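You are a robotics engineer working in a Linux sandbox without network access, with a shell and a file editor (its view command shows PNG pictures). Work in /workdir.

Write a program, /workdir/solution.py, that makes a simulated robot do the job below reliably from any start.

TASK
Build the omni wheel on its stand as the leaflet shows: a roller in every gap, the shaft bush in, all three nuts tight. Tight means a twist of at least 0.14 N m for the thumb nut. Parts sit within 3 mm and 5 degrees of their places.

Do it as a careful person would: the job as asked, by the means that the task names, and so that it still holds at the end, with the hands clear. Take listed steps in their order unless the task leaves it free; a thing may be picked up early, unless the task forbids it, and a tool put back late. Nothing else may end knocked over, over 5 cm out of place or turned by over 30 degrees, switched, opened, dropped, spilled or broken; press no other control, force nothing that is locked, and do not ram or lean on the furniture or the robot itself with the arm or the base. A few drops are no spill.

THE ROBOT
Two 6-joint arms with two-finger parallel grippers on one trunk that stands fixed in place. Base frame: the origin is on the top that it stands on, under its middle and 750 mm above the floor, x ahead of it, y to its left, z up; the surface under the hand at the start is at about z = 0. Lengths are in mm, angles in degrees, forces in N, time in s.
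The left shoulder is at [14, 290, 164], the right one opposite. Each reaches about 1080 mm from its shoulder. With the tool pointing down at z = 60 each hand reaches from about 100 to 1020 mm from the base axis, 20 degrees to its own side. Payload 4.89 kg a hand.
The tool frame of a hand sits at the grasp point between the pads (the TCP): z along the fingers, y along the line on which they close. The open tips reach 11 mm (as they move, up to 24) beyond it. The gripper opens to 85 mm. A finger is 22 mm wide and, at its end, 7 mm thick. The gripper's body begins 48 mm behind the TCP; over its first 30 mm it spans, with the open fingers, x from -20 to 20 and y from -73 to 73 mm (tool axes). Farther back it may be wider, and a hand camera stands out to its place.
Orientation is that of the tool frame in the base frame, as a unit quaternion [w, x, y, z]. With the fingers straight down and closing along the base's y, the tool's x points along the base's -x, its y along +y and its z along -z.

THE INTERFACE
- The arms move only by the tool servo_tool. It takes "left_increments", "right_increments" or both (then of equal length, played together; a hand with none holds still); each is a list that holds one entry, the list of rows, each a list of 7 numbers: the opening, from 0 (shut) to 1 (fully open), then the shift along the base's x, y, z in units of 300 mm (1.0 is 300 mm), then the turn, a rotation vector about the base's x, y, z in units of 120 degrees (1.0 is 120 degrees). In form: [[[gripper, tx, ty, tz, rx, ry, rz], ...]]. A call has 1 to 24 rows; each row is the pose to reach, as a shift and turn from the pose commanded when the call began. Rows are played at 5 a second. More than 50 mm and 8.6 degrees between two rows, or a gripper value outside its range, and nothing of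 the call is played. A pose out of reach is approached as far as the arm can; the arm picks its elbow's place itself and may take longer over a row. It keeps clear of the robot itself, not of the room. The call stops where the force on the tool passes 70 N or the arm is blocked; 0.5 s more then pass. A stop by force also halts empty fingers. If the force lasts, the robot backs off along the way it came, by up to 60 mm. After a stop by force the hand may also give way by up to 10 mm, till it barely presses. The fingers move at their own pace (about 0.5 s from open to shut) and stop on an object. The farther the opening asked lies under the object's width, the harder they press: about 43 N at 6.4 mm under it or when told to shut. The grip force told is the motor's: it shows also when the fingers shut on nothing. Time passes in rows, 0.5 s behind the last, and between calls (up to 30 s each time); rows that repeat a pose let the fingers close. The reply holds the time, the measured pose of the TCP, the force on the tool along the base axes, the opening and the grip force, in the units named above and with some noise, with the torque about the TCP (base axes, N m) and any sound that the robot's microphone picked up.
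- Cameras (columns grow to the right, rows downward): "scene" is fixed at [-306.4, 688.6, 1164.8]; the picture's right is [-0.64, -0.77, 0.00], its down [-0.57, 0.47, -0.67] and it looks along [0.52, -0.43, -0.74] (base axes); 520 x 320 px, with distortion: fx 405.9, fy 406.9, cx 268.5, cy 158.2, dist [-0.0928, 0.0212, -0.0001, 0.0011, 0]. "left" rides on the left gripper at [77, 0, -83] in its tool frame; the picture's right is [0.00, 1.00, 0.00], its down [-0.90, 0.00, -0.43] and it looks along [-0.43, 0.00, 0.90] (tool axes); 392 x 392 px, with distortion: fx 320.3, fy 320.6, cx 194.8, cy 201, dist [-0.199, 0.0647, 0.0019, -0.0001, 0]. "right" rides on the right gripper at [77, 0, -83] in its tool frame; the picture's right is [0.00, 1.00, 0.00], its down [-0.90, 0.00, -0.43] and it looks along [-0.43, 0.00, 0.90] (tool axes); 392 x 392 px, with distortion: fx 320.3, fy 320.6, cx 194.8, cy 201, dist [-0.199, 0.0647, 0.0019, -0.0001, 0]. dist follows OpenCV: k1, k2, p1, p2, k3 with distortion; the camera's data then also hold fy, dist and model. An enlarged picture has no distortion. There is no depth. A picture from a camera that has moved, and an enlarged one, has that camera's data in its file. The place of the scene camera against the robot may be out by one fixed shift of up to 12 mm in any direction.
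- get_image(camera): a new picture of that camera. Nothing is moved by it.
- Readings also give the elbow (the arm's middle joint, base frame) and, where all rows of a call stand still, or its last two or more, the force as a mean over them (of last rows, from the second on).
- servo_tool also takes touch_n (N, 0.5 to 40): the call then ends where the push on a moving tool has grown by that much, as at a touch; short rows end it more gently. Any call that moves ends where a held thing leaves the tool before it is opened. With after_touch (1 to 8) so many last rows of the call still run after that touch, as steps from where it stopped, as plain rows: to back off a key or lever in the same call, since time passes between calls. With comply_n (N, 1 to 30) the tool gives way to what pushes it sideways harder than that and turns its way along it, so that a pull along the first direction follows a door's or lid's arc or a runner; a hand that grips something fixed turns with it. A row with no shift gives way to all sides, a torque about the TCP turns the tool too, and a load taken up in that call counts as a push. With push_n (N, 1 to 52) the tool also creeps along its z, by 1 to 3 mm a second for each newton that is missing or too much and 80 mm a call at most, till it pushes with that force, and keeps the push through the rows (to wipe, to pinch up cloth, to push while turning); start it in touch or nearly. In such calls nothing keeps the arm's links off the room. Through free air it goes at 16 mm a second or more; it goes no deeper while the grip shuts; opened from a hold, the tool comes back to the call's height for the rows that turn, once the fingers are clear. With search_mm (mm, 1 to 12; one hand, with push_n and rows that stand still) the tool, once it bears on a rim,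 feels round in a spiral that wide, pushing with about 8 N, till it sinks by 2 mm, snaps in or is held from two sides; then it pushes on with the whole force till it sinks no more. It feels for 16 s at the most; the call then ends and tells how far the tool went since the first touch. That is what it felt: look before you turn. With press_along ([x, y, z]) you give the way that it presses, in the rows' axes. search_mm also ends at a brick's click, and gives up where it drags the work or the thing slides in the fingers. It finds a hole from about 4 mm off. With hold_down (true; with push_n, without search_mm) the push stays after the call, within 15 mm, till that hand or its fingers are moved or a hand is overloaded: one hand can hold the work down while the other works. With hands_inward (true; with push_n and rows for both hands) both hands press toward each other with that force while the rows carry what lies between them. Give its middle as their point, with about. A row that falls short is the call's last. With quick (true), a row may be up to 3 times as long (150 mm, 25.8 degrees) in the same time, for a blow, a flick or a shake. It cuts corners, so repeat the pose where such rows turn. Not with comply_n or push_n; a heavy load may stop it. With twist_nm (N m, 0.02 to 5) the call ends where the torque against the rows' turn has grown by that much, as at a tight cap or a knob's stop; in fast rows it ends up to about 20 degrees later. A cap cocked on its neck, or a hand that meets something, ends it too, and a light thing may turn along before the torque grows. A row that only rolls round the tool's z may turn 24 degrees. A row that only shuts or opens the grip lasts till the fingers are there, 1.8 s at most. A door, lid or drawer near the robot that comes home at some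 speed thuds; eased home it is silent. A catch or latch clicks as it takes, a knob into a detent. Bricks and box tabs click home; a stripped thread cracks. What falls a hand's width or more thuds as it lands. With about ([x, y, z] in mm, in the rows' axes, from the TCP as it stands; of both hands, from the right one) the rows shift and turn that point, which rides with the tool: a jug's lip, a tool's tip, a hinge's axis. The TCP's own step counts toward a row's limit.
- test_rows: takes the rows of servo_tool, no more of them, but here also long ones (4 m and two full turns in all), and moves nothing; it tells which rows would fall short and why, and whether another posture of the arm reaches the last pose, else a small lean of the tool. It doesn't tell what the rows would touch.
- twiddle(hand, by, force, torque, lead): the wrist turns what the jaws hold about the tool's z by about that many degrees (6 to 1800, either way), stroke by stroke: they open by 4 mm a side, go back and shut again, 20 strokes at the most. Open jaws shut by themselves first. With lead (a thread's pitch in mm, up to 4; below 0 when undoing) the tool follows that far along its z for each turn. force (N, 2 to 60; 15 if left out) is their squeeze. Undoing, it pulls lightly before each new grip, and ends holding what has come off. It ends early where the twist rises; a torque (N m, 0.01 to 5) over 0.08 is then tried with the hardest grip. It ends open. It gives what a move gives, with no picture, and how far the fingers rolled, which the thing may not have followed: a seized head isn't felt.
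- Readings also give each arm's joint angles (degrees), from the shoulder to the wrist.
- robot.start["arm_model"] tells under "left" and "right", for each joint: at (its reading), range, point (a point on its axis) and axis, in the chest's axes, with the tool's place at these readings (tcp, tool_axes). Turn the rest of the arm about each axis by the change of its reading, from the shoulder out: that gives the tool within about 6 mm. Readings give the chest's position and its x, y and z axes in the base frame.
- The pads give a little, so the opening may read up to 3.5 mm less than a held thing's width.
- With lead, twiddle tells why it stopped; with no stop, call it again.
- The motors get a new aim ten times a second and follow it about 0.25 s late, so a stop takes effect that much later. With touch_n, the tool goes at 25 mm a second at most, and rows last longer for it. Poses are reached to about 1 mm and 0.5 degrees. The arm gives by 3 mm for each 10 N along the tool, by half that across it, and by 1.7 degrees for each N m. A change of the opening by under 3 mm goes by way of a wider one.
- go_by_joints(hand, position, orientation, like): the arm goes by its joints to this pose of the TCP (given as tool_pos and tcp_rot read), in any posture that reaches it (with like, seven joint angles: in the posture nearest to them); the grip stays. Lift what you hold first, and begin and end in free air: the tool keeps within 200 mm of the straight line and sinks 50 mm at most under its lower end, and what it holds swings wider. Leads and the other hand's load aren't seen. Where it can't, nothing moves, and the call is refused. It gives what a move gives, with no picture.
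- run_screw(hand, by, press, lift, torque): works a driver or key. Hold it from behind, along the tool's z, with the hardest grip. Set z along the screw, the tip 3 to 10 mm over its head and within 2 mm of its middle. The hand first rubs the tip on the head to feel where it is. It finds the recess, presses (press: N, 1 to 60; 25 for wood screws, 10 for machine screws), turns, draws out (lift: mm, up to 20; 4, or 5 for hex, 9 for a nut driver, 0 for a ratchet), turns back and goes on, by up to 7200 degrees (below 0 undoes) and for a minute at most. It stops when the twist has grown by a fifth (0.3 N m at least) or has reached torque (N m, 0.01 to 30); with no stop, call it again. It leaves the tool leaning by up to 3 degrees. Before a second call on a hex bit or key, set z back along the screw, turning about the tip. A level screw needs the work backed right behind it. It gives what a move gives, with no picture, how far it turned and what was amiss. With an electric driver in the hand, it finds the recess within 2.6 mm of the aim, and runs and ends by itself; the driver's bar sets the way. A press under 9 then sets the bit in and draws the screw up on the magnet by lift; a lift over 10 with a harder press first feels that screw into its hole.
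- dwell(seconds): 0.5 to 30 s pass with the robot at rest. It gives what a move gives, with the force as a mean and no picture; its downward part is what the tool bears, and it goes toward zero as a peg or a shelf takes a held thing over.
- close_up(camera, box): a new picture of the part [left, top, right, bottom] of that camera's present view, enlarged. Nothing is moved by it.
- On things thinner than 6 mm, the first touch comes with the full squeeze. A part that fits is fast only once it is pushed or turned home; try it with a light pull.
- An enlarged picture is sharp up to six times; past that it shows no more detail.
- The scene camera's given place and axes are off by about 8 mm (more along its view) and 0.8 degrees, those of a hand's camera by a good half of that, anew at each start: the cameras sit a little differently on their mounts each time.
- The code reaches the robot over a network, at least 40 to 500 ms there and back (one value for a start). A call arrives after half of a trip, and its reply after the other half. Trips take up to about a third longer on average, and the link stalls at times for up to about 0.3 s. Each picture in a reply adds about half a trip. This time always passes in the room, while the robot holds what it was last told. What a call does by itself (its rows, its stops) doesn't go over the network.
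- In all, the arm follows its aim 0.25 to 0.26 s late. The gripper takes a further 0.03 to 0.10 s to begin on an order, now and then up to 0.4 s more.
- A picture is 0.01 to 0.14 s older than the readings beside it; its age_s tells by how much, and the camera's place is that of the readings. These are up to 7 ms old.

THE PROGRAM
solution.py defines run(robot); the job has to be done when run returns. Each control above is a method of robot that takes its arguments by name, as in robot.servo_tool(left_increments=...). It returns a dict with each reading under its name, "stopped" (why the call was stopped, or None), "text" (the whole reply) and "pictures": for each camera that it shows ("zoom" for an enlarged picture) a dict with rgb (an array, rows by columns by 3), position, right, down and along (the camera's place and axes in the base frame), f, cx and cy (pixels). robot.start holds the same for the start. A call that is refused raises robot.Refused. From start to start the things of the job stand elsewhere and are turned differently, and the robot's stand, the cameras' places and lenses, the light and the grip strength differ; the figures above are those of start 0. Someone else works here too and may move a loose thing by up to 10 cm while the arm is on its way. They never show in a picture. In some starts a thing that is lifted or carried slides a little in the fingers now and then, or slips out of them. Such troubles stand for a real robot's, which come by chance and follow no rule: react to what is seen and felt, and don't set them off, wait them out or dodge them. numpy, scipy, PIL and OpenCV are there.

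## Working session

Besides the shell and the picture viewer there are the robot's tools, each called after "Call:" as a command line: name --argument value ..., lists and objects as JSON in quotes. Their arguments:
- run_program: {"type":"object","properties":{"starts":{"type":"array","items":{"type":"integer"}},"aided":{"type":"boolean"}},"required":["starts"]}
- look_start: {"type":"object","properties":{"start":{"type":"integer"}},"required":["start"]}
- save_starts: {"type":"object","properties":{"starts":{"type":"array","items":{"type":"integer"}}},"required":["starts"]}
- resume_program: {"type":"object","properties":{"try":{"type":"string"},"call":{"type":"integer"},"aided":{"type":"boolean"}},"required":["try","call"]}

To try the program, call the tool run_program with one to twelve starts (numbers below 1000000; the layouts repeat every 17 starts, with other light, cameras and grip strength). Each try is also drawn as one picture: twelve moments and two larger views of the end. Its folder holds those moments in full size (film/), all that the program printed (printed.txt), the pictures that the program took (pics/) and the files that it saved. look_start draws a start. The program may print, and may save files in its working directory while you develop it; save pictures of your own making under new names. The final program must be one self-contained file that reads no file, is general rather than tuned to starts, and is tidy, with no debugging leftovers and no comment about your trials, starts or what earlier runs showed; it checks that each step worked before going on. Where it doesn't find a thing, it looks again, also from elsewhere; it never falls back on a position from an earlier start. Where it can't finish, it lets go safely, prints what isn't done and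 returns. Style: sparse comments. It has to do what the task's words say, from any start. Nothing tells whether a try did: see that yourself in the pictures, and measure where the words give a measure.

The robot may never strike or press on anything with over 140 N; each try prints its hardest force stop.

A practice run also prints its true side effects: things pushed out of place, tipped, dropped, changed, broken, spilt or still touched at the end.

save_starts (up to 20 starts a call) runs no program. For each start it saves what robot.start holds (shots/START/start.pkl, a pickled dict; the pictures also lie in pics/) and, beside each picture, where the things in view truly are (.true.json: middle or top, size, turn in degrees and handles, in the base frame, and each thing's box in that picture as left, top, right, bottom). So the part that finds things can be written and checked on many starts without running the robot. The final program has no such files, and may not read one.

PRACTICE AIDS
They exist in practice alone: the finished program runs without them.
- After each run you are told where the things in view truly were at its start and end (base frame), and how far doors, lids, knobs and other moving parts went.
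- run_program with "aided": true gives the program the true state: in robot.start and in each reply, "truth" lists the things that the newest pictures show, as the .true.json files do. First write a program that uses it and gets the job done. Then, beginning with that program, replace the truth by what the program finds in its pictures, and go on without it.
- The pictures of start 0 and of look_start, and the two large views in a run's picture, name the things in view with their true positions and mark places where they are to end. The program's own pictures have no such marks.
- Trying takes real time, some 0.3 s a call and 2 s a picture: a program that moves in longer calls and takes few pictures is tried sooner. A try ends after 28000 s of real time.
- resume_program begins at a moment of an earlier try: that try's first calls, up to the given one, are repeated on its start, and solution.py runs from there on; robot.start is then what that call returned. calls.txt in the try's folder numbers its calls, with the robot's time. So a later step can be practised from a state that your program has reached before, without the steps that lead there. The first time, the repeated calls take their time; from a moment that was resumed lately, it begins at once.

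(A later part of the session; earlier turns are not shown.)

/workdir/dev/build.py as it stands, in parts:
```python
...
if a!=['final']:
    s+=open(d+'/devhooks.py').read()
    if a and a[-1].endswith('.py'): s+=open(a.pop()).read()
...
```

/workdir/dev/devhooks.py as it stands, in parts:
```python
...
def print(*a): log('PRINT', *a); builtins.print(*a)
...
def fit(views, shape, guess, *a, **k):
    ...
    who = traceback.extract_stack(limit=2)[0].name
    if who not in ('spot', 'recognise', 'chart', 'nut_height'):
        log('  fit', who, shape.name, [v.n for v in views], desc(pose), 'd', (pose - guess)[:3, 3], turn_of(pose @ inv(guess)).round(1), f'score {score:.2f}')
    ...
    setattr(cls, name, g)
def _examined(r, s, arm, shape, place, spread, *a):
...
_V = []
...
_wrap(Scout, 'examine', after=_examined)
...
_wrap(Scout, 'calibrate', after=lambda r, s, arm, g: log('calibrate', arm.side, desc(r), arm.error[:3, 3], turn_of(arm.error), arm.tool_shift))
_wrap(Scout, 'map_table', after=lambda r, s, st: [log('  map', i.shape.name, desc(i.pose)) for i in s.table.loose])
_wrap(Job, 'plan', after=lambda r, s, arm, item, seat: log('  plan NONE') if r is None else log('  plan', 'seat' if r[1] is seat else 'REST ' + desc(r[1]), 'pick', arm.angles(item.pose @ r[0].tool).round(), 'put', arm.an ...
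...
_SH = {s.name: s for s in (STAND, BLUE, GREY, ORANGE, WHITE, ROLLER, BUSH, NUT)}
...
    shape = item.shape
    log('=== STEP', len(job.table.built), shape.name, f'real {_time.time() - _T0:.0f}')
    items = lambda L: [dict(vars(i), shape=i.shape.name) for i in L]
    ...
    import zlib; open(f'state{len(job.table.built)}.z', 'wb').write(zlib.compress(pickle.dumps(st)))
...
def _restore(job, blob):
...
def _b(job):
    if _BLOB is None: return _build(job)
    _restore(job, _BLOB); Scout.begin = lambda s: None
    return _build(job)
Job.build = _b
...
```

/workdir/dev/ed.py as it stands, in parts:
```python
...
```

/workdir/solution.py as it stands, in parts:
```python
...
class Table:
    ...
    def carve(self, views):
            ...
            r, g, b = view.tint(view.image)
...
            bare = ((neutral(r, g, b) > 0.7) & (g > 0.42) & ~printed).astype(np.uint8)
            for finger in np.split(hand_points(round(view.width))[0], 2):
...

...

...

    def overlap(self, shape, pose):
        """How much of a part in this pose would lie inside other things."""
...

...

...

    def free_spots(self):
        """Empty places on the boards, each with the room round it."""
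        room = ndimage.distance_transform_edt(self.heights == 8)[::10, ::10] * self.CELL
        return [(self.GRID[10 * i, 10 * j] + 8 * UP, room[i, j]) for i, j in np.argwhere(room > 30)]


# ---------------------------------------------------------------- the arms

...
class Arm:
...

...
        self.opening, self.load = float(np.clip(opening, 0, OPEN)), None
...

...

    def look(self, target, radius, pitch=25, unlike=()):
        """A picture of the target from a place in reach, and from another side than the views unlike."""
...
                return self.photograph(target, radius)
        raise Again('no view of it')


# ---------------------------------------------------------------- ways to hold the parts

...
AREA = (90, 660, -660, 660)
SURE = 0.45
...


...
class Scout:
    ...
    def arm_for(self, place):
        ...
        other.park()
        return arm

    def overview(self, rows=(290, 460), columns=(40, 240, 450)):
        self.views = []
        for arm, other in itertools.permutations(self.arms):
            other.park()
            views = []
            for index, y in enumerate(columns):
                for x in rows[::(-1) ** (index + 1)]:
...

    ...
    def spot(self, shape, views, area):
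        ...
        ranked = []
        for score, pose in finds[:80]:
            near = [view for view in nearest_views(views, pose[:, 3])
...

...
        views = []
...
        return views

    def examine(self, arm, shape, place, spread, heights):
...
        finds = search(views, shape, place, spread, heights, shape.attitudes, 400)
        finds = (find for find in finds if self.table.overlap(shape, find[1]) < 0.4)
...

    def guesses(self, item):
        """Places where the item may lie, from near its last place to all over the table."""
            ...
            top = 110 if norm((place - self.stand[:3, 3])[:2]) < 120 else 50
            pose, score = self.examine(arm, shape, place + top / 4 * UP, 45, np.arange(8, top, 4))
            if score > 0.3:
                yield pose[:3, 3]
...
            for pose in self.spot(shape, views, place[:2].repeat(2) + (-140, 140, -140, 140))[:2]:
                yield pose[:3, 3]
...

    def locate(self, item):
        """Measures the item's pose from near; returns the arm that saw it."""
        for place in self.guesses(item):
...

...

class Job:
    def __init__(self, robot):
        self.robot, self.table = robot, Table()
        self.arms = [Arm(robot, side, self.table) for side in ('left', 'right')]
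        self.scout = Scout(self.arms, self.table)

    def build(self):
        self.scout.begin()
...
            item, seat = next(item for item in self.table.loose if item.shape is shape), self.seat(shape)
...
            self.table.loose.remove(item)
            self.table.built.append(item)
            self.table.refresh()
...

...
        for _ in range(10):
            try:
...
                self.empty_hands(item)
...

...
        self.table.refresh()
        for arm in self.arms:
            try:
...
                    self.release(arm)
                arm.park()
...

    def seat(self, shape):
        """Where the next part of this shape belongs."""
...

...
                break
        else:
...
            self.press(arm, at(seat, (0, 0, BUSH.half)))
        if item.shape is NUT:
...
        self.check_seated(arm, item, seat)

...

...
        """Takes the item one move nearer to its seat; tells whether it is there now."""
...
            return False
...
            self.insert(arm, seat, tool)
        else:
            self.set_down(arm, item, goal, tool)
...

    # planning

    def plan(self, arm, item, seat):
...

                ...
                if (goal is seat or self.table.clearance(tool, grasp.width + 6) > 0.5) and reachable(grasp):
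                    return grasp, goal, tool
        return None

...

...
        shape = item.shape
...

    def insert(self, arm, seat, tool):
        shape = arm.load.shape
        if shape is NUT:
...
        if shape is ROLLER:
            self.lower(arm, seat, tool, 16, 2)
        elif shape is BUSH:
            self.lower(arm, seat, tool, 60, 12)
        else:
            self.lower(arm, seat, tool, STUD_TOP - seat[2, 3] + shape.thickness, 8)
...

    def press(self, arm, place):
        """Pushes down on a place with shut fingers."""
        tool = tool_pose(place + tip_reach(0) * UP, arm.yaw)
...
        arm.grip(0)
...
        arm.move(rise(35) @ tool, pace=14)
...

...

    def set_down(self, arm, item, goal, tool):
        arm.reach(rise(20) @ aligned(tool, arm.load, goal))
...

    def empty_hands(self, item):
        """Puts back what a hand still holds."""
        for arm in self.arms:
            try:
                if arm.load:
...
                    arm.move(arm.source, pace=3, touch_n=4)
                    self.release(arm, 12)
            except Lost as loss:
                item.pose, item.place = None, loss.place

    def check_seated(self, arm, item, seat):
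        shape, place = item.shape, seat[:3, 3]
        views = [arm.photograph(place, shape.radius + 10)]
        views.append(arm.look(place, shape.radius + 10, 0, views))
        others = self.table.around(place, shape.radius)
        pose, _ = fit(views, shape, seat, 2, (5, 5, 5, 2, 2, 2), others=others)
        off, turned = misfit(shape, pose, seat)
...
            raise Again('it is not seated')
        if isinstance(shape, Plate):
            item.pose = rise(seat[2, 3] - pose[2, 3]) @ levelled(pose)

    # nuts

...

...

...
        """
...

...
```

```bash
cd /workdir/dev; python3 - <<'EOF'
from ed import *
sub(D,"bare = ((neutral(r, g, b) > 0.7) & (g > 0.42)).astype(np.uint8)","""printed = cv2.morphologyEx(g, cv2.MORPH_BLACKHAT, np.ones((7, 7))) > 0.09 * g
            bare = ((neutral(r, g, b) > 0.7) & (g > 0.42) & ~printed).astype(np.uint8)""")
sub(F,"finds[:50]","finds[:80]")
sub(D,'''    def overlap(self''','''    def hides(self, target, eye):
        return self.above(target + np.outer(np.arange(14, 200, 3), unit(eye - target)), self.heights) < 0

    def overlap(self''')
between(D,"    def free_spots",None,'''    def room(self, height):
        """For each cell, the distance to the nearest thing that is higher than this."""
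        return ndimage.distance_transform_edt(self.heights <= height) * self.CELL

    def free_spots(self):
        """Empty places on the boards, each with the room round it."""
        room = ndimage.distance_transform_edt(self.heights == 8)[::10, ::10] * self.CELL
        return [(self.GRID[10 * i, 10 * j] + 8 * UP, room[i, j]) for i, j in np.argwhere(room > 30)]


''')
between(Ea,"    def look(",None,'''    def look(self, target, radius, pitch=25, unlike=()):
        """A picture of the target from a place in reach, and from another side than the views unlike."""
        options, self.opening = [], OPEN
        for back, turn, slant in itertools.product((0, 60, 130, 220), range(-140, 141, 35), (0, 12, 25, 38)):
            pose = view_pose(target, 175 + radius + back, self.yaw + turn, slant)
            eye = at(pose, CAMERA[:3, 3])
            if all(angle_between(eye - target, view.eye - target) > 23 for view in unlike):
                cost = back + 0.6 * abs(turn) + 2 * abs(slant - pitch) + 300 * self.table.hides(target, eye)
                options.append((cost, pose))
        for _, pose in sorted(options, key=lambda option: option[0]):
            if self.ease(pose) > 0 and self.table.headroom(pose, self.opening) > 15 and self.go(pose):
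                return self.photograph(target, radius)
        raise Again('no view of it')


''')
between(F,"class Job:","    def seat(",'''class Job:
    def __init__(self, robot):
        self.robot, self.table = robot, Table()
        self.arms = [Arm(robot, side, self.table) for side in ('left', 'right')]
        self.scout = Scout(self.arms, self.table)

    def build(self):
        self.scout.begin()
        for shape in ORDER:
            item, seat = next(item for item in self.table.loose if item.shape is shape), self.seat(shape)
            self.persist(item, lambda: self.install(item, seat))
            self.table.loose.remove(item)
            self.table.built.append(item)
            self.table.refresh()
        for nut in self.table.built[-3:-1]:
            self.persist(nut, lambda: self.tighten(self.scout.arm_for(nut.place), nut.pose))

    def persist(self, item, step):
        for _ in range(10):
            try:
                return step()
            except (Again, self.robot.Refused) as trouble:
                print(f'{item.shape.name}: {trouble}; trying again')
                if isinstance(trouble, Lost):
                    item.pose, item.place = None, trouble.place
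                self.empty_hands(item)
        raise Failed(f'the {item.shape.name} could not be fitted')

    def withdraw(self):
        """Lets go and takes both hands away from the work."""
        self.table.refresh()
        for arm in self.arms:
            try:
                if arm.opening < arm.width - 1.5:
                    self.release(arm)
                arm.park()
            except (Again, self.robot.Refused) as trouble:
                print(f'the {arm.side} arm is not parked: {trouble}')

''')
between(F,"    def install(","    # planning",'''    def install(self, item, seat):
        """Brings the item to its seat, by way of other places if it lies awkwardly."""
        for _ in range(6):
            arm, _ = self.scout.locate(item)
            if self.at_seat(item, seat) or self.bring(arm, item, seat):
                break
        else:
            raise Failed(f'a {item.shape.name} lies where it cannot be gripped')
        item.pose, item.place = seat, seat[:3, 3]
        if item.shape is BUSH:
            self.press(arm, at(seat, (0, 0, BUSH.half)))
        if item.shape is NUT:
            self.run_down(arm, seat)
            self.tighten(arm, seat)
        self.check_seated(arm, item, seat)

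    def at_seat(self, item, seat):
        """Whether the item is seated, or lacks only being pushed or screwed down."""
        over = np.clip((item.pose - seat)[2, 3], 0, {BUSH: 15, NUT: 8}.get(item.shape, 0))
        off, turned = misfit(item.shape, item.pose, rise(over) @ seat)
        return off < (5 if item.shape is NUT else 2.2) and turned < (20 if item.shape is NUT else 4)

    def bring(self, arm, item, seat):
        """Takes the item one move nearer to its seat; tells whether it is there now."""
        plan = self.plan(arm, item, seat)
        if plan is None:
            self.scout.look_round(arm, item)
            plan = self.plan(arm, item, seat)
        if plan is None:
            self.shove(arm, item)
            return False
        grasp, goal, tool = plan
        self.pick(arm, item, grasp)
        if goal is seat:
            self.insert(arm, seat, tool)
        else:
            self.set_down(arm, item, goal, tool)
        return goal is seat

''')
sub(F,"""                    return grasp, goal, tool
        raise Failed(f'a {shape.name} lies where it cannot be gripped')""","""                    return grasp, goal, tool
        return None""")
sub(F,"def pick(self, arm, item, grasp, views):","def pick(self, arm, item, grasp):")
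sub(F,"arm, _ = self.scout.locate(item)","arm = self.scout.locate(item)")
sub(F,"returns the arm that saw it and its views.","returns the arm that saw it.")
sub(F,"""                return arm, views
        raise Failed(f'a {item.shape.name} was not found')
""","""                return arm
        raise Failed(f'a {item.shape.name} was not found')

    def look_round(self, arm, item):
        \"\"\"Finds out better how high the clutter near the item is.\"\"\"
        self.table.carve(self.survey(arm, item.place, 220, (0, 25, 25)))
        self.table.refresh(item)
""")
between(F,"    def examine(","    def guesses",'''    def survey(self, arm, place, radius, pitches=(0, 25)):
        views = []
        for pitch in pitches:
            views.append(arm.look(place, radius, pitch, views[-1:]))
        return views

    def examine(self, arm, shape, place, spread, heights):
        """Looks for a part near the place from two sides; returns its pose and the agreement."""
        views = self.survey(arm, place, shape.radius + spread + 4)
        finds = search(views, shape, place, spread, heights, shape.attitudes, 400)
        finds = (find for find in finds if self.table.overlap(shape, find[1]) < 0.4)
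        return recognise(views, shape, finds, self.table.around(place, shape.radius + spread))

''')
s=open(F).read().replace("pose, score, _ = self.examine","pose, score = self.examine").replace("pose, score, views = self.examine","pose, score = self.examine"); open(F,'w').write(s)
sub(F,"""            views = []
            for pitch in (0, 25):
                views.append(arm.look(place, 170, pitch, views))
""","""            views = self.survey(arm, place, 170)
""")
between(F,"    def insert(","    def set_down",'''    def insert(self, arm, seat, tool):
        shape = arm.load.shape
        if shape is NUT:
            return self.start_nut(arm, seat, tool)
        if shape is ROLLER:
            self.lower(arm, seat, tool, 16, 2)
        elif shape is BUSH:
            self.lower(arm, seat, tool, 60, 12)
        else:
            self.lower(arm, seat, tool, STUD_TOP - seat[2, 3] + shape.thickness, 8)
        return self.release(arm)

    def press(self, arm, place):
        """Pushes down on a place with shut fingers."""
        tool = tool_pose(place + tip_reach(0) * UP, arm.yaw)
        arm.reach(rise(25) @ tool)
        arm.grip(0)
        arm.move(rise(-8) @ tool, pace=3, touch_n=15)
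        arm.move(rise(35) @ tool, pace=14)
        arm.grip(50)

    def shove(self, arm, item):
        """Pushes an item that cannot be gripped toward free room with shut fingers."""
        table, points, options = self.table, at(item.pose, item.shape.skin[::7]), []
        room = table.room(max(8, points[:, 2].min() + 3))
        for heading, turn in itertools.product(range(0, 360, 15), range(0, 360, 45)):
            way = spin(heading)[:3, 0]
            behind = ((points - item.place) @ way).min() - 15
            ends = [tool_pose(item.place + along * way, heading + turn) for along in (behind, behind + 40)]
            lift = max(tip_reach(0), 1.5 - min(table.clearance(pose, 0) for pose in arm.way(*ends, 8)))
            ends = [rise(lift) @ pose for pose in ends]
            bite = points[:, 2].max() - ends[0][2, 3] + tip_reach(0)
            blocked = min(table.above(points + along * way, table.heights) for along in range(12, 45, 4)) < -3
            if bite > 2 and not blocked:
                gain = min(room[table.cells(item.place + 35 * way)], 50) + 3 * min(bite, 6)
                options.append((arm.effort(ends[0]) - gain, ends))
        for _, (start, end) in sorted(options, key=lambda option: option[0])[:10]:
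            arm.opening = 0
            if arm.go(rise(40) @ start, [start, end]):
                if not arm.move(start, pace=5, touch_n=4):
                    arm.move(end, pace=4, touch_n=6)
                item.pose, item.place = None, item.place + 0.8 * (arm.pose - start)[:3, 3]
                return arm.lift(40)
        raise Again('it can be neither gripped nor pushed')

''')
between(F,"    def empty_hands",None,'''    def empty_hands(self, item):
        """Puts back what a hand still holds."""
        for arm in self.arms:
            try:
                if arm.load:
                    if not arm.go(rise(25) @ arm.source):
                        arm.move(rise(80) @ arm.aim, rise(150) @ arm.source, rise(25) @ arm.source)
                    arm.move(arm.source, pace=3, touch_n=4)
                    self.release(arm, 12)
            except Lost as loss:
                item.pose, item.place = None, loss.place

    def check_seated(self, arm, item, seat):
        shape, place = item.shape, seat[:3, 3]
        views = [arm.photograph(place, shape.radius + 10)]
        views.append(arm.look(place, shape.radius + 10, 0, views))
        others = self.table.around(place, shape.radius)
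        pose, _ = fit(views, shape, seat, 2, (5, 5, 5, 2, 2, 2), others=others)
        off, turned = misfit(shape, pose, seat)
        if np.mean([agreement(view, shape, pose, others) for view in views]) < 0.5 or off > 2.7 or turned > 4.7:
            raise Again('it is not seated')
        if isinstance(shape, Plate):
            item.pose = rise(seat[2, 3] - pose[2, 3]) @ levelled(pose)

    # nuts

    def start_nut(self, arm, seat, tool):
        """Sets the nut on its stud and turns it till the thread has caught."""
        self.lower(arm, rise(5.5) @ seat, tool, 6.5, 3.5)
        angles = np.arange(8, arm.yaw - arm.heading(arm.aim) + 155, 8)
        arm.play([seat @ spin(-angle) @ inv(seat) @ arm.aim for angle in angles], twist_nm=0.12)

    def stroke(self, arm, nut, hold, first, last, opening, twist):
        """Grips the nut anew at the yaw first and turns it toward last; returns how far it came before the twist rose.

        nut is the place on the nut's axis at the TCP's height, and hold the TCP's distance from that axis.
        """
        def arc(start, end):
            yaws = np.linspace(start, end, int(abs(end - start) / (8.2 if hold else 22.5)) + 2)
            return [frame(nut) @ spin(yaw) @ frame((hold, 0, 0)) @ DOWN for yaw in yaws]

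        arm.grip(NUT.width + 7, 1)
        arm.play(arc(arm.yaw, first))
        arm.grip(opening, 1)
        return first - arm.yaw if arm.play(arc(first, last)[1:], twist_nm=twist) else np.inf

    def run_down(self, arm, seat):
        """Spins the nut down by its top with long strokes, the finger tips just over the bush's head."""
        nut = seat[:3, 3] + (5.7 + tip_reach(NUT.width)) * UP
        heading = arm.heading(tool_pose(nut, 0))
        arm.grip(NUT.width + 10, 1)
        if distance(arm.aim, frame(nut)) > 12:
            arm.reach(tool_pose(nut + 20 * UP, heading))
        arm.move(tool_pose(nut, arm.yaw), pace=5, touch_n=6)
        for count in range(12):
            turned = self.stroke(arm, nut, 0, heading + 155, heading - 155, NUT.width - 2.5, 0.12)
            if (turned < np.inf or count >= 5) and self.nut_height(arm, seat) < 2.7:
                arm.grip(NUT.width + 7, 1)
                return arm.lift(12)
        self.release(arm)
        raise Again('it does not run down')

    def nut_height(self, arm, seat):
        view = arm.photograph(seat[:3, 3] + 3 * UP, 28)
        found = [fit([view], NUT, rise(height) @ seat, 2, (0.02, 0.02, 5, 0.1, 0.1, 0.1)) for height in (0, 3, 6)]
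        pose, score = max(found, key=lambda result: result[1])
        if score < SURE:
            self.release(arm)
            raise Again('it is not on the stud')
        return (pose - seat)[2, 3]

    def tighten(self, arm, seat):
        """Turns the nut tight with short strokes, the pads low on it and set outward to clear the bush."""
        nut = seat[:3, 3] + (tip_reach(NUT.width) - 2.5) * UP
        heading, outward = arm.heading(tool_pose(nut, 0)), heading_of((seat - self.scout.stand)[:, 3])
        middle = heading + wrapped(outward - heading, 180)
        hold = 6 * np.cos(np.radians(middle - outward))
        start = frame(nut) @ spin(middle) @ frame((hold, 0, 0)) @ DOWN
        arm.opening = NUT.width + 7
        arm.reach(rise(22) @ start)
        if arm.move(start, pace=5, touch_n=6) and distance(arm.pose, start) > 2:
            arm.lift(25)
            raise Again('the fingers met something')
        stroke = functools.partial(self.stroke, arm, nut, hold, middle + 32, middle - 32, NUT.width - 10)
        tight = any(stroke(TIGHT) < 26 and arm.width > NUT.width - 3 for _ in range(24))
        if tight:
            stroke(1.5 * TIGHT)
        self.release(arm)
        if not tight:
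            raise Again('it does not get tight')


def run(robot):
    job = Job(robot)
    try:
        job.build()
        print('The wheel is built.')
    except (Failed, Again, robot.Refused) as trouble:
        missing = [shape.name for shape in ORDER[max(0, len(job.table.built) - 1):]]
        print(f'Not finished: {trouble}. Still to do: {", ".join(missing) or "checking the nuts"}.')
    job.withdraw()
''')
sub(F,"SURE = 0.45\n","SURE = 0.45\nTIGHT = 0.17\n")
sub(Ea,"""    def grip(self, opening):
        self.opening, self.load = float(np.clip(opening, 0, OPEN)), None
        self.play([self.aim] * 3)""","""    def grip(self, opening, rows=3):
        self.opening, self.load = float(np.clip(opening, 0, OPEN)), None
        self.play([self.aim] * rows)""")
sub(F,"        for shape in ORDER:\n            item, seat","        for shape in ORDER[len(self.table.built) - 1:]:\n            item, seat")
# hooks
H='devhooks.py'
between(H,"def _examined","_wrap(Scout, 'calibrate'",'''def _examined(r, s, arm, shape, place, spread, *a):
    log('  examine', arm.side, shape.name, place.round(1), spread, _V, '->', desc(r[0]), f'score {r[1]:.2f}')
    with open('fits.pkl', 'ab') as f: pickle.dump(('examine', shape.name, list(_V), frame(place), r[0], r[1], [(q.name, p) for q, p in s.table.around(place, shape.radius + spread)]), f)
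_V = []
def _surveyed(r, *a): _V[:] = [v.n for v in r]
_wrap(Scout, 'survey', after=_surveyed)
_wrap(Scout, 'examine', after=_examined)
_wrap(Scout, 'spot', after=lambda r, s, shape, views, area: log('  spot', shape.name, [v.n for v in views][:2], [p[:3, 3].round().tolist() for p in r[:3]]) if len(s.table.loose) + len(s.table.built) > 20 else None)
_wrap(Job, 'stroke', after=lambda r, s, arm, nut, hold, a, b, o, tw: log(f'  stroke {hold:.0f} {tw:.2f} -> {r:.0f}', arm.width, arm.force, arm.torque[2]))
_wrap(Job, 'nut_height', after=lambda r, *a: log(f'  nut height {r:.2f}'))
_wrap(Job, 'shove', before=lambda *a: log('  SHOVE'))
_wrap(Scout, 'look_round', before=lambda *a: log('  LOOK ROUND'))
''')
between(H,"_wrap(Job, 'plan'","_SH =",'''_wrap(Job, 'plan', after=lambda r, s, arm, item, seat: log('  plan NONE') if r is None else log('  plan', 'seat' if r[1] is seat else 'REST ' + desc(r[1]), 'pick', arm.angles(item.pose @ r[0].tool).round(), 'put', arm.angles(r[2]).round(), r[0].tool[:3, 3]))
_wrap(Arm, 'grip', after=lambda r, s, o, rows=3: rows == 1 or log(f'  grip {o:.1f} -> {s.width}', s.pose[:3, 3], 'err', (s.pose - s.aim)[:3, 3], 'F', s.force))
''')
sub(H,"'recognise', 'chart')","'recognise', 'chart', 'nut_height')")
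sub(H,"def _dump(job, shape):\n","def _dump(job, item, step):\n    shape = item.shape\n")
sub(H,"_wrap(Job, 'install', before=_dump)","_wrap(Job, 'persist', before=_dump)")
between(H,"    _restore(job, _BLOB);","    return _build(job)\nJob.build","    _restore(job, _BLOB); Scout.begin = lambda s: None\n")
EOF
python3 build.py; python3 -m pyflakes ../solution.py 2>&1 | head; grep -n "def _b" -A5 devhooks.py
```

```text
1669 lines
python3.13: No module named pyflakes
81:def _b(job):
82-    if _BLOB is None: return _build(job)
83-    _restore(job, _BLOB); Scout.begin = lambda s: None
84-    return _build(job)
85-Job.build = _b
86-_run = run
```

Call:
run_program --starts '[17,18,22,32]'

```text
start 17: the program ran to its end; ended at 1120 s after 865 calls; force stops 0; side effects: none; picture: runs/018_start17/film.png
truly, at the start (base frame, mm): roller carrier middle [199.0, 302.0, 16.0], turned 50.0 degrees; rubber roller middle [400.0, -150.0, 22.0], turned -90.0 degrees; rubber roller middle [400.0, -202.0, 22.0], turned -90.0 degrees; rubber roller middle [400.0, -254.0, 22.0], turned -90.0 degrees; rubber roller middle [400.0, -306.0, 22.0], turned -90.0 degrees; rubber roller middle [400.0, -358.0, 22.0], turned -90.0 degrees; rubber roller middle [400.0, -410.0, 22.0], turned -90.0 degrees; carrier cover middle [400.0, 349.0, 13.0], turned -79.0 degrees; roller carrier middle [402.0, 169.0, 16.0], turned 166.0 degrees; rubber roller middle [315.0, -150.0, 22.0], turned -90.0 degrees; rubber roller middle [315.0, -202.0, 22.0], turned -90.0 degrees; rubber roller middle [315.0, -254.0, 22.0], turned -90.0 degrees; rubber roller middle [315.0, -306.0, 22.0], turned -90.0 degrees; rubber roller middle [315.0, -358.0, 22.0], turned -90.0 degrees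; rubber roller middle [315.0, -410.0, 22.0], turned -90.0 degrees; carrier cover middle [439.0, -19.0, 5.0], turned -90.0 degrees
truly, at the end (base frame, mm): roller carrier middle [279.0, -1.0, 42.0], turned 30.0 degrees; rubber roller middle [236.0, -25.0, 47.0], turned -151.0 degrees; rubber roller middle [304.0, 42.0, 72.0], turned -120.0 degrees; rubber roller middle [254.0, 42.0, 72.0], turned -60.0 degrees; rubber roller middle [254.0, -45.0, 72.0], turned 60.0 degrees; rubber roller middle [279.0, 49.0, 47.0], turned 90.0 degrees; carrier cover middle [279.0, -1.0, 55.0], turned -90.0 degrees; roller carrier middle [279.0, -1.0, 68.0], turned 150.0 degrees; rubber roller middle [279.0, -51.0, 47.0], turned -90.0 degrees; rubber roller middle [229.0, -1.0, 72.0], turned -179.0 degrees; rubber roller middle [304.0, -44.0, 73.0], turned -60.0 degrees; rubber roller middle [329.0, -1.0, 73.0], turned 0.0 degrees; rubber roller middle [235.0, 24.0, 47.0], turned -30.0 degrees; carrier cover middle [279.0, -1.0, 81.0], turned -90.0 degrees; shaft bush middle [279.0, -1.0, 67.0], turned 28.0 degrees; thumb nut middle [308.0, -1.0, 93.0], turned 26.0 degrees
The wheel is built.

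start 18: the program ran to its end; ended at 723 s after 462 calls; force stops 0; side effects: none; picture: runs/018_start18/film.png
truly, at the start (base frame, mm): roller carrier middle [239.0, 355.0, 16.0], turned 2.0 degrees; rubber roller middle [450.0, -200.0, 22.0], turned -90.0 degrees; rubber roller middle [450.0, -252.0, 22.0], turned -90.0 degrees; rubber roller middle [450.0, -304.0, 22.0], turned -90.0 degrees; rubber roller middle [450.0, -356.0, 22.0], turned -90.0 degrees; rubber roller middle [450.0, -408.0, 22.0], turned -90.0 degrees; rubber roller middle [450.0, -460.0, 22.0], turned -90.0 degrees; carrier cover middle [420.0, 388.0, 13.0], turned -73.0 degrees; roller carrier middle [209.0, 157.0, 16.0], turned -84.0 degrees; rubber roller middle [365.0, -200.0, 22.0], turned -90.0 degrees; rubber roller middle [365.0, -252.0, 22.0], turned -90.0 degrees; rubber roller middle [365.0, -304.0, 22.0], turned -90.0 degrees; rubber roller middle [365.0, -356.0, 22.0], turned -90.0 degrees; rubber roller middle [365.0, -408.0, 22.0], turned -90.0 degrees; rubber roller middle [365.0, -460.0, 22.0], turned -90.0 degrees; carrier cover middle [443.0, 166.0, 13.0], turned -16.0 degrees
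truly, at the end (base frame, mm): roller carrier middle [329.0, -50.0, 42.0], turned 30.0 degrees; rubber roller middle [286.0, -25.0, 47.0], turned 150.0 degrees; rubber roller middle [286.0, -75.0, 47.0], turned -151.0 degrees; rubber roller middle [450.0, -303.0, 22.0], turned -90.0 degrees; rubber roller middle [372.0, -75.0, 47.0], turned -30.0 degrees; rubber roller middle [450.0, -407.0, 22.0], turned -90.0 degrees; rubber roller middle [329.0, 0.0, 47.0], turned 90.0 degrees; carrier cover middle [329.0, -50.0, 55.0], turned -90.0 degrees; roller carrier middle [272.0, 41.0, 35.0], turned -90.0 degrees; rubber roller middle [329.0, -100.0, 47.0], turned -90.0 degrees; rubber roller middle [365.0, -251.0, 22.0], turned -90.0 degrees; rubber roller middle [365.0, -303.0, 22.0], turned -90.0 degrees; rubber roller middle [365.0, -355.0, 22.0], turned -90.0 degrees; rubber roller middle [365.0, -407.0, 22.0], turned -90.0 degrees; rubber roller middle [372.0, -26.0, 47.0], turned 30.0 degrees; carrier cover middle [443.0, 166.0, 13.0], turned -16.0 degrees
orange carrier: it slipped out; trying again
orange carrier: it slipped out; trying again
Not finished: a orange carrier was not found. Still to do: orange carrier, roller, roller, roller, roller, roller, roller, white cover, bush, nut, nut, nut.

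start 22: the program ran to its end; ended at 1268 s after 853 calls; force stops 0; side effects: none; picture: runs/018_start22/film.png
truly, at the start (base frame, mm): roller carrier middle [264.0, 429.0, 16.0], turned -97.0 degrees; rubber roller middle [450.0, -150.0, 22.0], turned -90.0 degrees; rubber roller middle [450.0, -202.0, 22.0], turned -90.0 degrees; rubber roller middle [450.0, -254.0, 22.0], turned -90.0 degrees; rubber roller middle [450.0, -306.0, 22.0], turned -90.0 degrees; rubber roller middle [450.0, -358.0, 22.0], turned -90.0 degrees; rubber roller middle [450.0, -410.0, 22.0], turned -90.0 degrees; carrier cover middle [435.0, 379.0, 13.0], turned -97.0 degrees; roller carrier middle [205.0, 202.0, 16.0], turned -32.0 degrees; rubber roller middle [365.0, -150.0, 22.0], turned -90.0 degrees; rubber roller middle [365.0, -202.0, 22.0], turned -90.0 degrees; rubber roller middle [365.0, -254.0, 22.0], turned -90.0 degrees; rubber roller middle [365.0, -306.0, 22.0], turned -90.0 degrees; rubber roller middle [365.0, -358.0, 22.0], turned -90.0 degrees; rubber roller middle [365.0, -410.0, 22.0], turned -90.0 degrees; carrier cover middle [437.0, 223.0, 13.0], turned -57.0 degrees
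truly, at the end (base frame, mm): roller carrier middle [329.0, 0.0, 42.0], turned -90.0 degrees; rubber roller middle [379.0, 0.0, 73.0], turned -180.0 degrees; rubber roller middle [329.0, 50.0, 47.0], turned -90.0 degrees; rubber roller middle [279.0, 0.0, 73.0], turned 1.0 degrees; rubber roller middle [286.0, 25.0, 47.0], turned -30.0 degrees; carrier cover middle [329.0, 0.0, 55.0], turned 150.0 degrees; roller carrier middle [329.0, 0.0, 68.0], turned -90.0 degrees; rubber roller middle [354.0, 43.0, 72.0], turned -120.0 degrees; rubber roller middle [305.0, 43.0, 73.0], turned -60.0 degrees; rubber roller middle [354.0, -43.0, 73.0], turned -59.0 degrees; rubber roller middle [304.0, -43.0, 73.0], turned 60.0 degrees; carrier cover middle [329.0, 0.0, 81.0], turned -90.0 degrees; shaft bush middle [329.0, 0.0, 67.0], turned 46.0 degrees; thumb nut middle [280.0, -220.0, 18.0], turned -4.0 degrees; thumb nut middle [358.0, 0.0, 93.0], turned -100.0 degrees; thumb nut middle [316.0, 24.0, 93.0], turned 72.0 degrees
Not finished: a nut lies where it cannot be gripped. Still to do: nut.

start 32: the program ran to its end; ended at 868 s after 660 calls; force stops 0; side effects: none; picture: runs/018_start32/film.png
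truly, at the start (base frame, mm): roller carrier middle [241.0, 385.0, 16.0], turned 121.0 degrees; rubber roller middle [450.0, -200.0, 22.0], turned -90.0 degrees; rubber roller middle [450.0, -252.0, 22.0], turned -90.0 degrees; rubber roller middle [450.0, -304.0, 22.0], turned -90.0 degrees; rubber roller middle [450.0, -356.0, 22.0], turned -90.0 degrees; rubber roller middle [450.0, -408.0, 22.0], turned -90.0 degrees; rubber roller middle [450.0, -460.0, 22.0], turned -90.0 degrees; carrier cover middle [431.0, 340.0, 13.0], turned -94.0 degrees; roller carrier middle [211.0, 165.0, 16.0], turned -161.0 degrees; rubber roller middle [365.0, -200.0, 22.0], turned -90.0 degrees; rubber roller middle [365.0, -252.0, 22.0], turned -90.0 degrees; rubber roller middle [365.0, -304.0, 22.0], turned -90.0 degrees; rubber roller middle [365.0, -356.0, 22.0], turned -90.0 degrees; rubber roller middle [365.0, -408.0, 22.0], turned -90.0 degrees; rubber roller middle [365.0, -460.0, 22.0], turned -90.0 degrees; carrier cover middle [441.0, 184.0, 13.0], turned -54.0 degrees
truly, at the end (base frame, mm): roller carrier middle [329.0, -50.0, 42.0], turned 150.0 degrees; rubber roller middle [329.0, -1.0, 47.0], turned 90.0 degrees; rubber roller middle [286.0, -25.0, 47.0], turned -30.0 degrees; rubber roller middle [354.0, -8.0, 73.0], turned 60.0 degrees; carrier cover middle [329.0, -50.0, 55.0], turned -90.0 degrees; roller carrier middle [330.0, -51.0, 68.0], turned 150.0 degrees; rubber roller middle [279.0, -52.0, 73.0], turned -180.0 degrees; rubber roller middle [305.0, -8.0, 73.0], turned 120.0 degrees; carrier cover middle [330.0, -51.0, 81.0], turned -90.0 degrees; shaft bush middle [549.0, -380.0, 15.0], turned 88.0 degrees; thumb nut middle [238.0, -153.0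, 8.0], turned -14.0 degrees; thumb nut middle [493.0, -524.0, 8.0], turned 163.0 degrees; drink bottle cap middle [631.0, -514.0, 228.0], turned -65.0 degrees; wheel parts board middle [360.0, -330.0, 12.0], turned -90.0 degrees; wheel parts board middle [357.0, 257.0, 4.0], turned -86.0 degrees; wheel leaflet middle [635.0, 320.0, 133.0], turned -90.0 degrees
bush: the fingers missed it; trying again
bush: the fingers missed it; trying again
bush: the fingers missed it; trying again
bush: the fingers missed it; trying again
bush: the fingers missed it; trying again
bush: the fingers missed it; trying again
bush: the fingers missed it; trying again
bush: the fingers missed it; trying again
bush: the fingers missed it; trying again
bush: the fingers missed it; trying again
Not finished: the bush could not be fitted. Still to do: bush, nut, nut, nut.
```

```bash
cd /workdir/runs; for d in 018_*; do echo $d; grep -E 'PRINT|END|STEP|Error' $d/log.txt | tail -4 | cut -c1-200; done
```

```text
018_start17
[837 1080s] === STEP 21 nut real 1330
[850 1098s] === STEP 21 nut real 1346
[863 1115s] PRINT The wheel is built.
[865 1120s] END real 1364
018_start18
[310 500s] PRINT orange carrier: it slipped out; trying again
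[338 535s] PRINT orange carrier: it slipped out; trying again
[460 718s] PRINT Not finished: a orange carrier was not found. Still to do: orange carrier, roller, roller, roller, roller, roller, roller, white cover, bush, nut, nut, nut.
[462 722s] END real 492
018_start22
[641 948s] === STEP 19 nut real 936
[724 1104s] === STEP 20 nut real 1263
[851 1264s] PRINT Not finished: a nut lies where it cannot be gripped. Still to do: nut.
[853 1268s] END real 1339
018_start32
[643 848s] PRINT bush: the fingers missed it; trying again
[658 865s] PRINT bush: the fingers missed it; trying again
[658 865s] PRINT Not finished: the bush could not be fitted. Still to do: bush, nut, nut, nut.
[660 868s] END real 626
```

View /workdir/runs/018_start17/film.png

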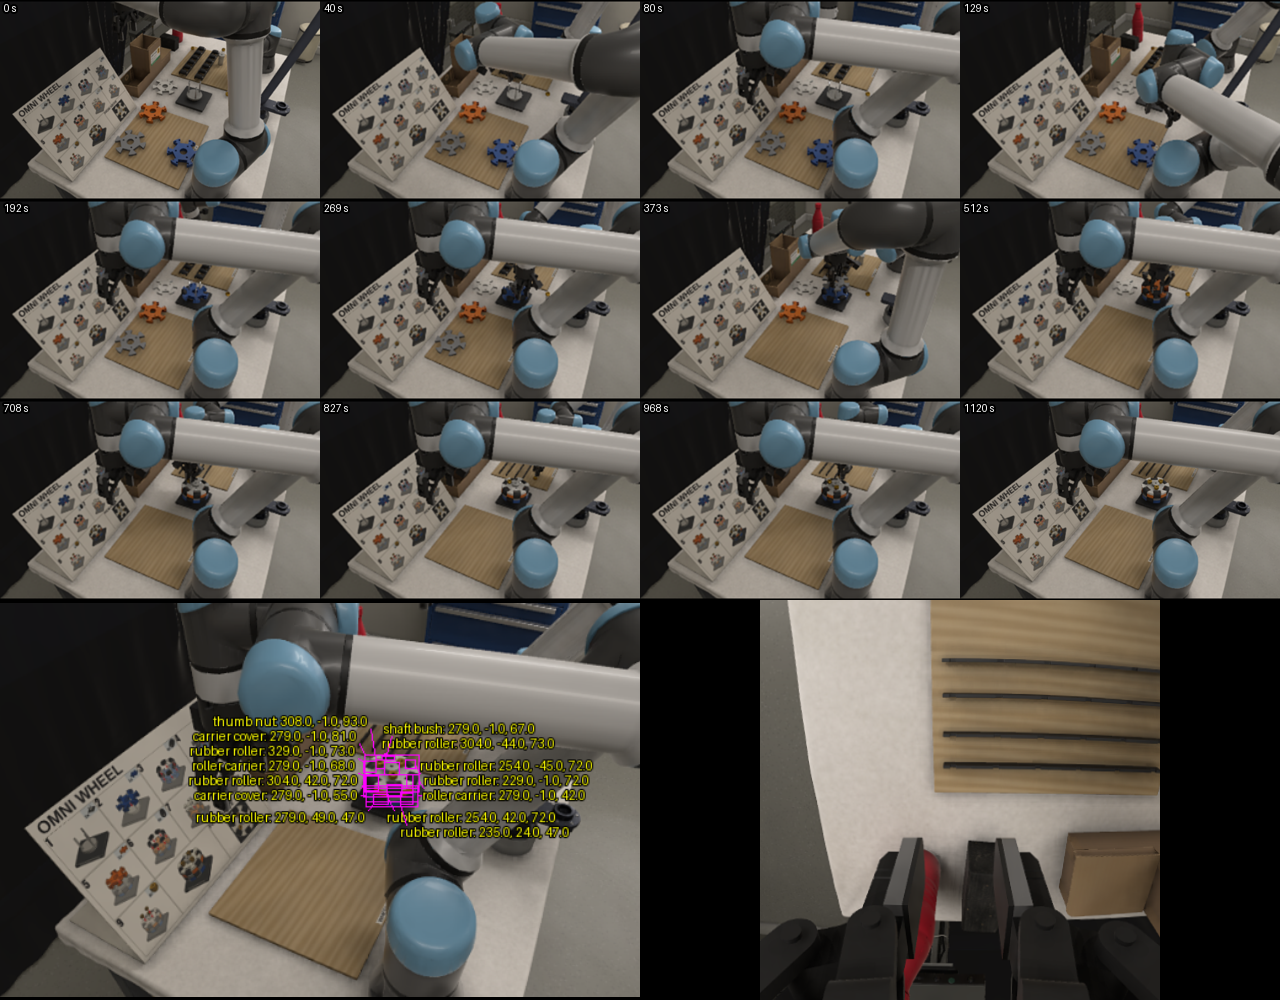

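```bash
cd /workdir/runs; sed -n '/STEP 20/,$p' 018_start17/log.txt | cut -c1-130 | grep -v '  <'; echo; sed -n '/STEP 9 /,$p' 018_start18/log.txt | cut -c1-170 | head -36
```

```text
[759 948s] === STEP 20 nut real 1125
[765 953s]   examine right nut [ 450.7 -399.3   13.5] 10 [762, 765] -> [ 450.86 -397.9    15.12] tilt 2.6 ax -107 yaw -120.5 score
[766 953s]   plan seat pick [  3.  -1. -17.] put [ 0. -0. 45.] [-0.   -0.   22.82]
[769 959s]   fit pick nut [769] [ 452.18 -397.8    15.08] tilt 1.9 ax -102 yaw -107.5 d [ 1.32  0.09 -0.04] [-0.7  0.4  0. ] score
[772 964s]   grip 11.0 -> 18.8 [ 452.01 -398.29   38.28] err [0.13 0.47 0.37] F [-1.   0.5 -0.3]
[776 968s]   fit measure_load nut [776] [264.79 -22.1  117.8 ] tilt 0.1 ax 134 yaw -45.0 d [-0.47  0.9   0.14] [-0.1 -0.  -0. ] sc
[785 987s]   stroke 0 0.12 -> inf 20.2 [ 0.4  1.2 -3. ] -0.02
[789 998s]   stroke 0 0.12 -> inf 19.3 [ 0.7  0.  -2.1] 0.02
[793 1008s]   stroke 0 0.12 -> inf 19.9 [ 2.1 -2.2 -0.7] -0.04
[797 1019s]   stroke 0 0.12 -> inf 19.4 [-0.2 -0.4  0.2] -0.01
[801 1028s]   stroke 0 0.12 -> inf 19.8 [ 0.5 -2.9  0.5] 0.01
[805 1037s]   stroke 0 0.12 -> inf 19.2 [ 1.5 -2.9 -0.2] 0.02
[806 1037s]   nut height 1.17
[815 1052s]   stroke -6 0.17 -> inf 20.0 [ 4.7 -1.2  0.3] -0.04
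[819 1059s]   stroke -6 0.17 -> inf 20.1 [ 1.2 -3.   0.9] 0.02
[823 1066s]   stroke -6 0.17 -> inf 19.3 [ 0.6 -1.6  0.8] 0.06
[827 1071s]   stroke -6 0.17 -> 9 19.0 [0.8 1.4 0.3] -0.04
[831 1075s]   stroke -6 0.26 -> 12 19.2 [ 1.1 -0.4 -0.8] -0.16
[832 1077s]   grip 26.2 -> 26.4 [264.11 -30.09 114.78] err [0. 0. 0.] F [-0.6  0.9  0.4]
[837 1080s]   fit check_seated nut [834, 837] [264.55 -24.54  93.55] tilt 1.1 ax -79 yaw -0.2 d [-0.64 -0.03  0.05] [1.  0.2 0. ] 
[837 1080s] === STEP 21 nut real 1330
[844 1091s]   stroke 6 0.17 -> 4 19.2 [-0.7  0.8  0.4] -0.16
[848 1095s]   stroke 6 0.26 -> 6 19.0 [ 1.4 -1.3  1. ] -0.16
[849 1096s]   grip 26.0 -> 26.5 [313.21   2.01 114.68] err [ 0.   0.  -0.1] F [ 0.7  0.3 -0.4]
[850 1098s] === STEP 21 nut real 1346
[857 1108s]   stroke 6 0.17 -> 15 18.8 [-1.2 -0.8  0. ] -0.18
[861 1112s]   stroke 6 0.26 -> 21 18.8 [-1.3 -1.3  1.4] -0.18
[862 1114s]   grip 25.8 -> 26.4 [261.21  28.01 114.68] err [ 0.  -0.1  0. ] F [-0.4  0.5  0.7]
[863 1115s] PRINT The wheel is built.
[865 1120s] END real 1364

[294 479s] === STEP 9 orange carrier real 356
[300 486s]   examine left orange carrier [207.8 157.   23.7] 10 [297, 300] -> [209.12 157.27  23.38] tilt 0.4 ax -57 yaw 5.9 score 0.85
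[301 486s]   plan seat pick [  0.  -0. -24.] put [  0.  -0. -30.] [-0.    0.    6.92]
[304 490s]   fit pick orange carrier [304] [209.62 157.26  23.54] tilt 0.2 ax -97 yaw 5.9 d [ 0.5  -0.02  0.16] [ 0.2 -0.  -0.1] score 0.89
[307 496s]   grip 64.0 -> 72.8 [209.84 157.74  31.2 ] err [0.21 0.41 0.71] F [0.  0.8 3.1]
[310 500s]       < servo_tool {} stopped in row 8 (left hand): the held thing left the tool; the commanded pose is now the measured one | STOP [265.3, 62.9, 131.4] [0.4, 
[310 500s] PRINT orange carrier: it slipped out; trying again
[316 506s]   examine left orange carrier [265.3  63.   32.5] 45 [313, 316] -> None score 0.00
[322 512s]   spot orange carrier [319, 322] [[210.0, 153.0, 24.0]]
[328 520s]   examine left orange carrier [210.  153.   23.6] 10 [325, 328] -> [210.4  152.65  23.71] tilt 0.5 ax -66 yaw 11.1 score 0.81
[329 520s]   plan seat pick [  0.  -0. -19.] put [  0.  -0. -30.] [-0.    0.    6.92]
[332 524s]   fit pick orange carrier [332] [210.94 152.76  23.68] tilt 0.3 ax -52 yaw 11.1 d [ 0.54  0.11 -0.03] [ 0.2  0.2 -0. ] score 0.88
[335 529s]   grip 64.0 -> 73.4 [210.64 152.64  31.  ] err [-0.29 -0.08  0.41] F [-0.4  0.4  1. ]
[338 535s]       < servo_tool {} stopped in row 11 (left hand): the held thing left the tool; the commanded pose is now the measured one | STOP [330.4, -48.4, 131.3] [-0.
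[338 535s] PRINT orange carrier: it slipped out; trying again
[346 546s]   examine right orange carrier [330.9 -47.8  47.5] 45 [343, 346] -> None score 0.00
[352 552s]   spot orange carrier [349, 352] [[275.0, 43.0, 24.0]]
[358 560s]   examine right orange carrier [274.9  43.3  23.8] 10 [355, 358] -> [274.01  43.05  27.72] tilt 3.2 ax 151 yaw 6.5 score 0.21
[384 600s]   spot orange carrier [362, 364] [[272.0, 40.0, 23.0]]
[390 614s]   examine right orange carrier [271.8  40.5  22.6] 10 [387, 390] -> [274.88  43.13  24.93] tilt 0.5 ax -170 yaw 7.1 score 0.23
[396 620s]   examine right orange carrier [330.  -49.6  54. ] 70 [393, 396] -> None score 0.00
[448 696s]   spot orange carrier [400, 402] [[267.0, 46.0, 24.0]]
[454 710s]   examine right orange carrier [267.4  45.9  23.8] 10 [451, 454] -> [274.38  42.74  28.54] tilt 4.0 ax 158 yaw 6.8 score 0.24
[460 718s]   examine right orange carrier [330.  -49.6  54. ] 70 [457, 460] -> None score 0.00
[460 718s] PRINT Not finished: a orange carrier was not found. Still to do: orange carrier, roller, roller, roller, roller, roller, roller, white cover, bush, nut, nut, n
[462 722s] END real 492
```

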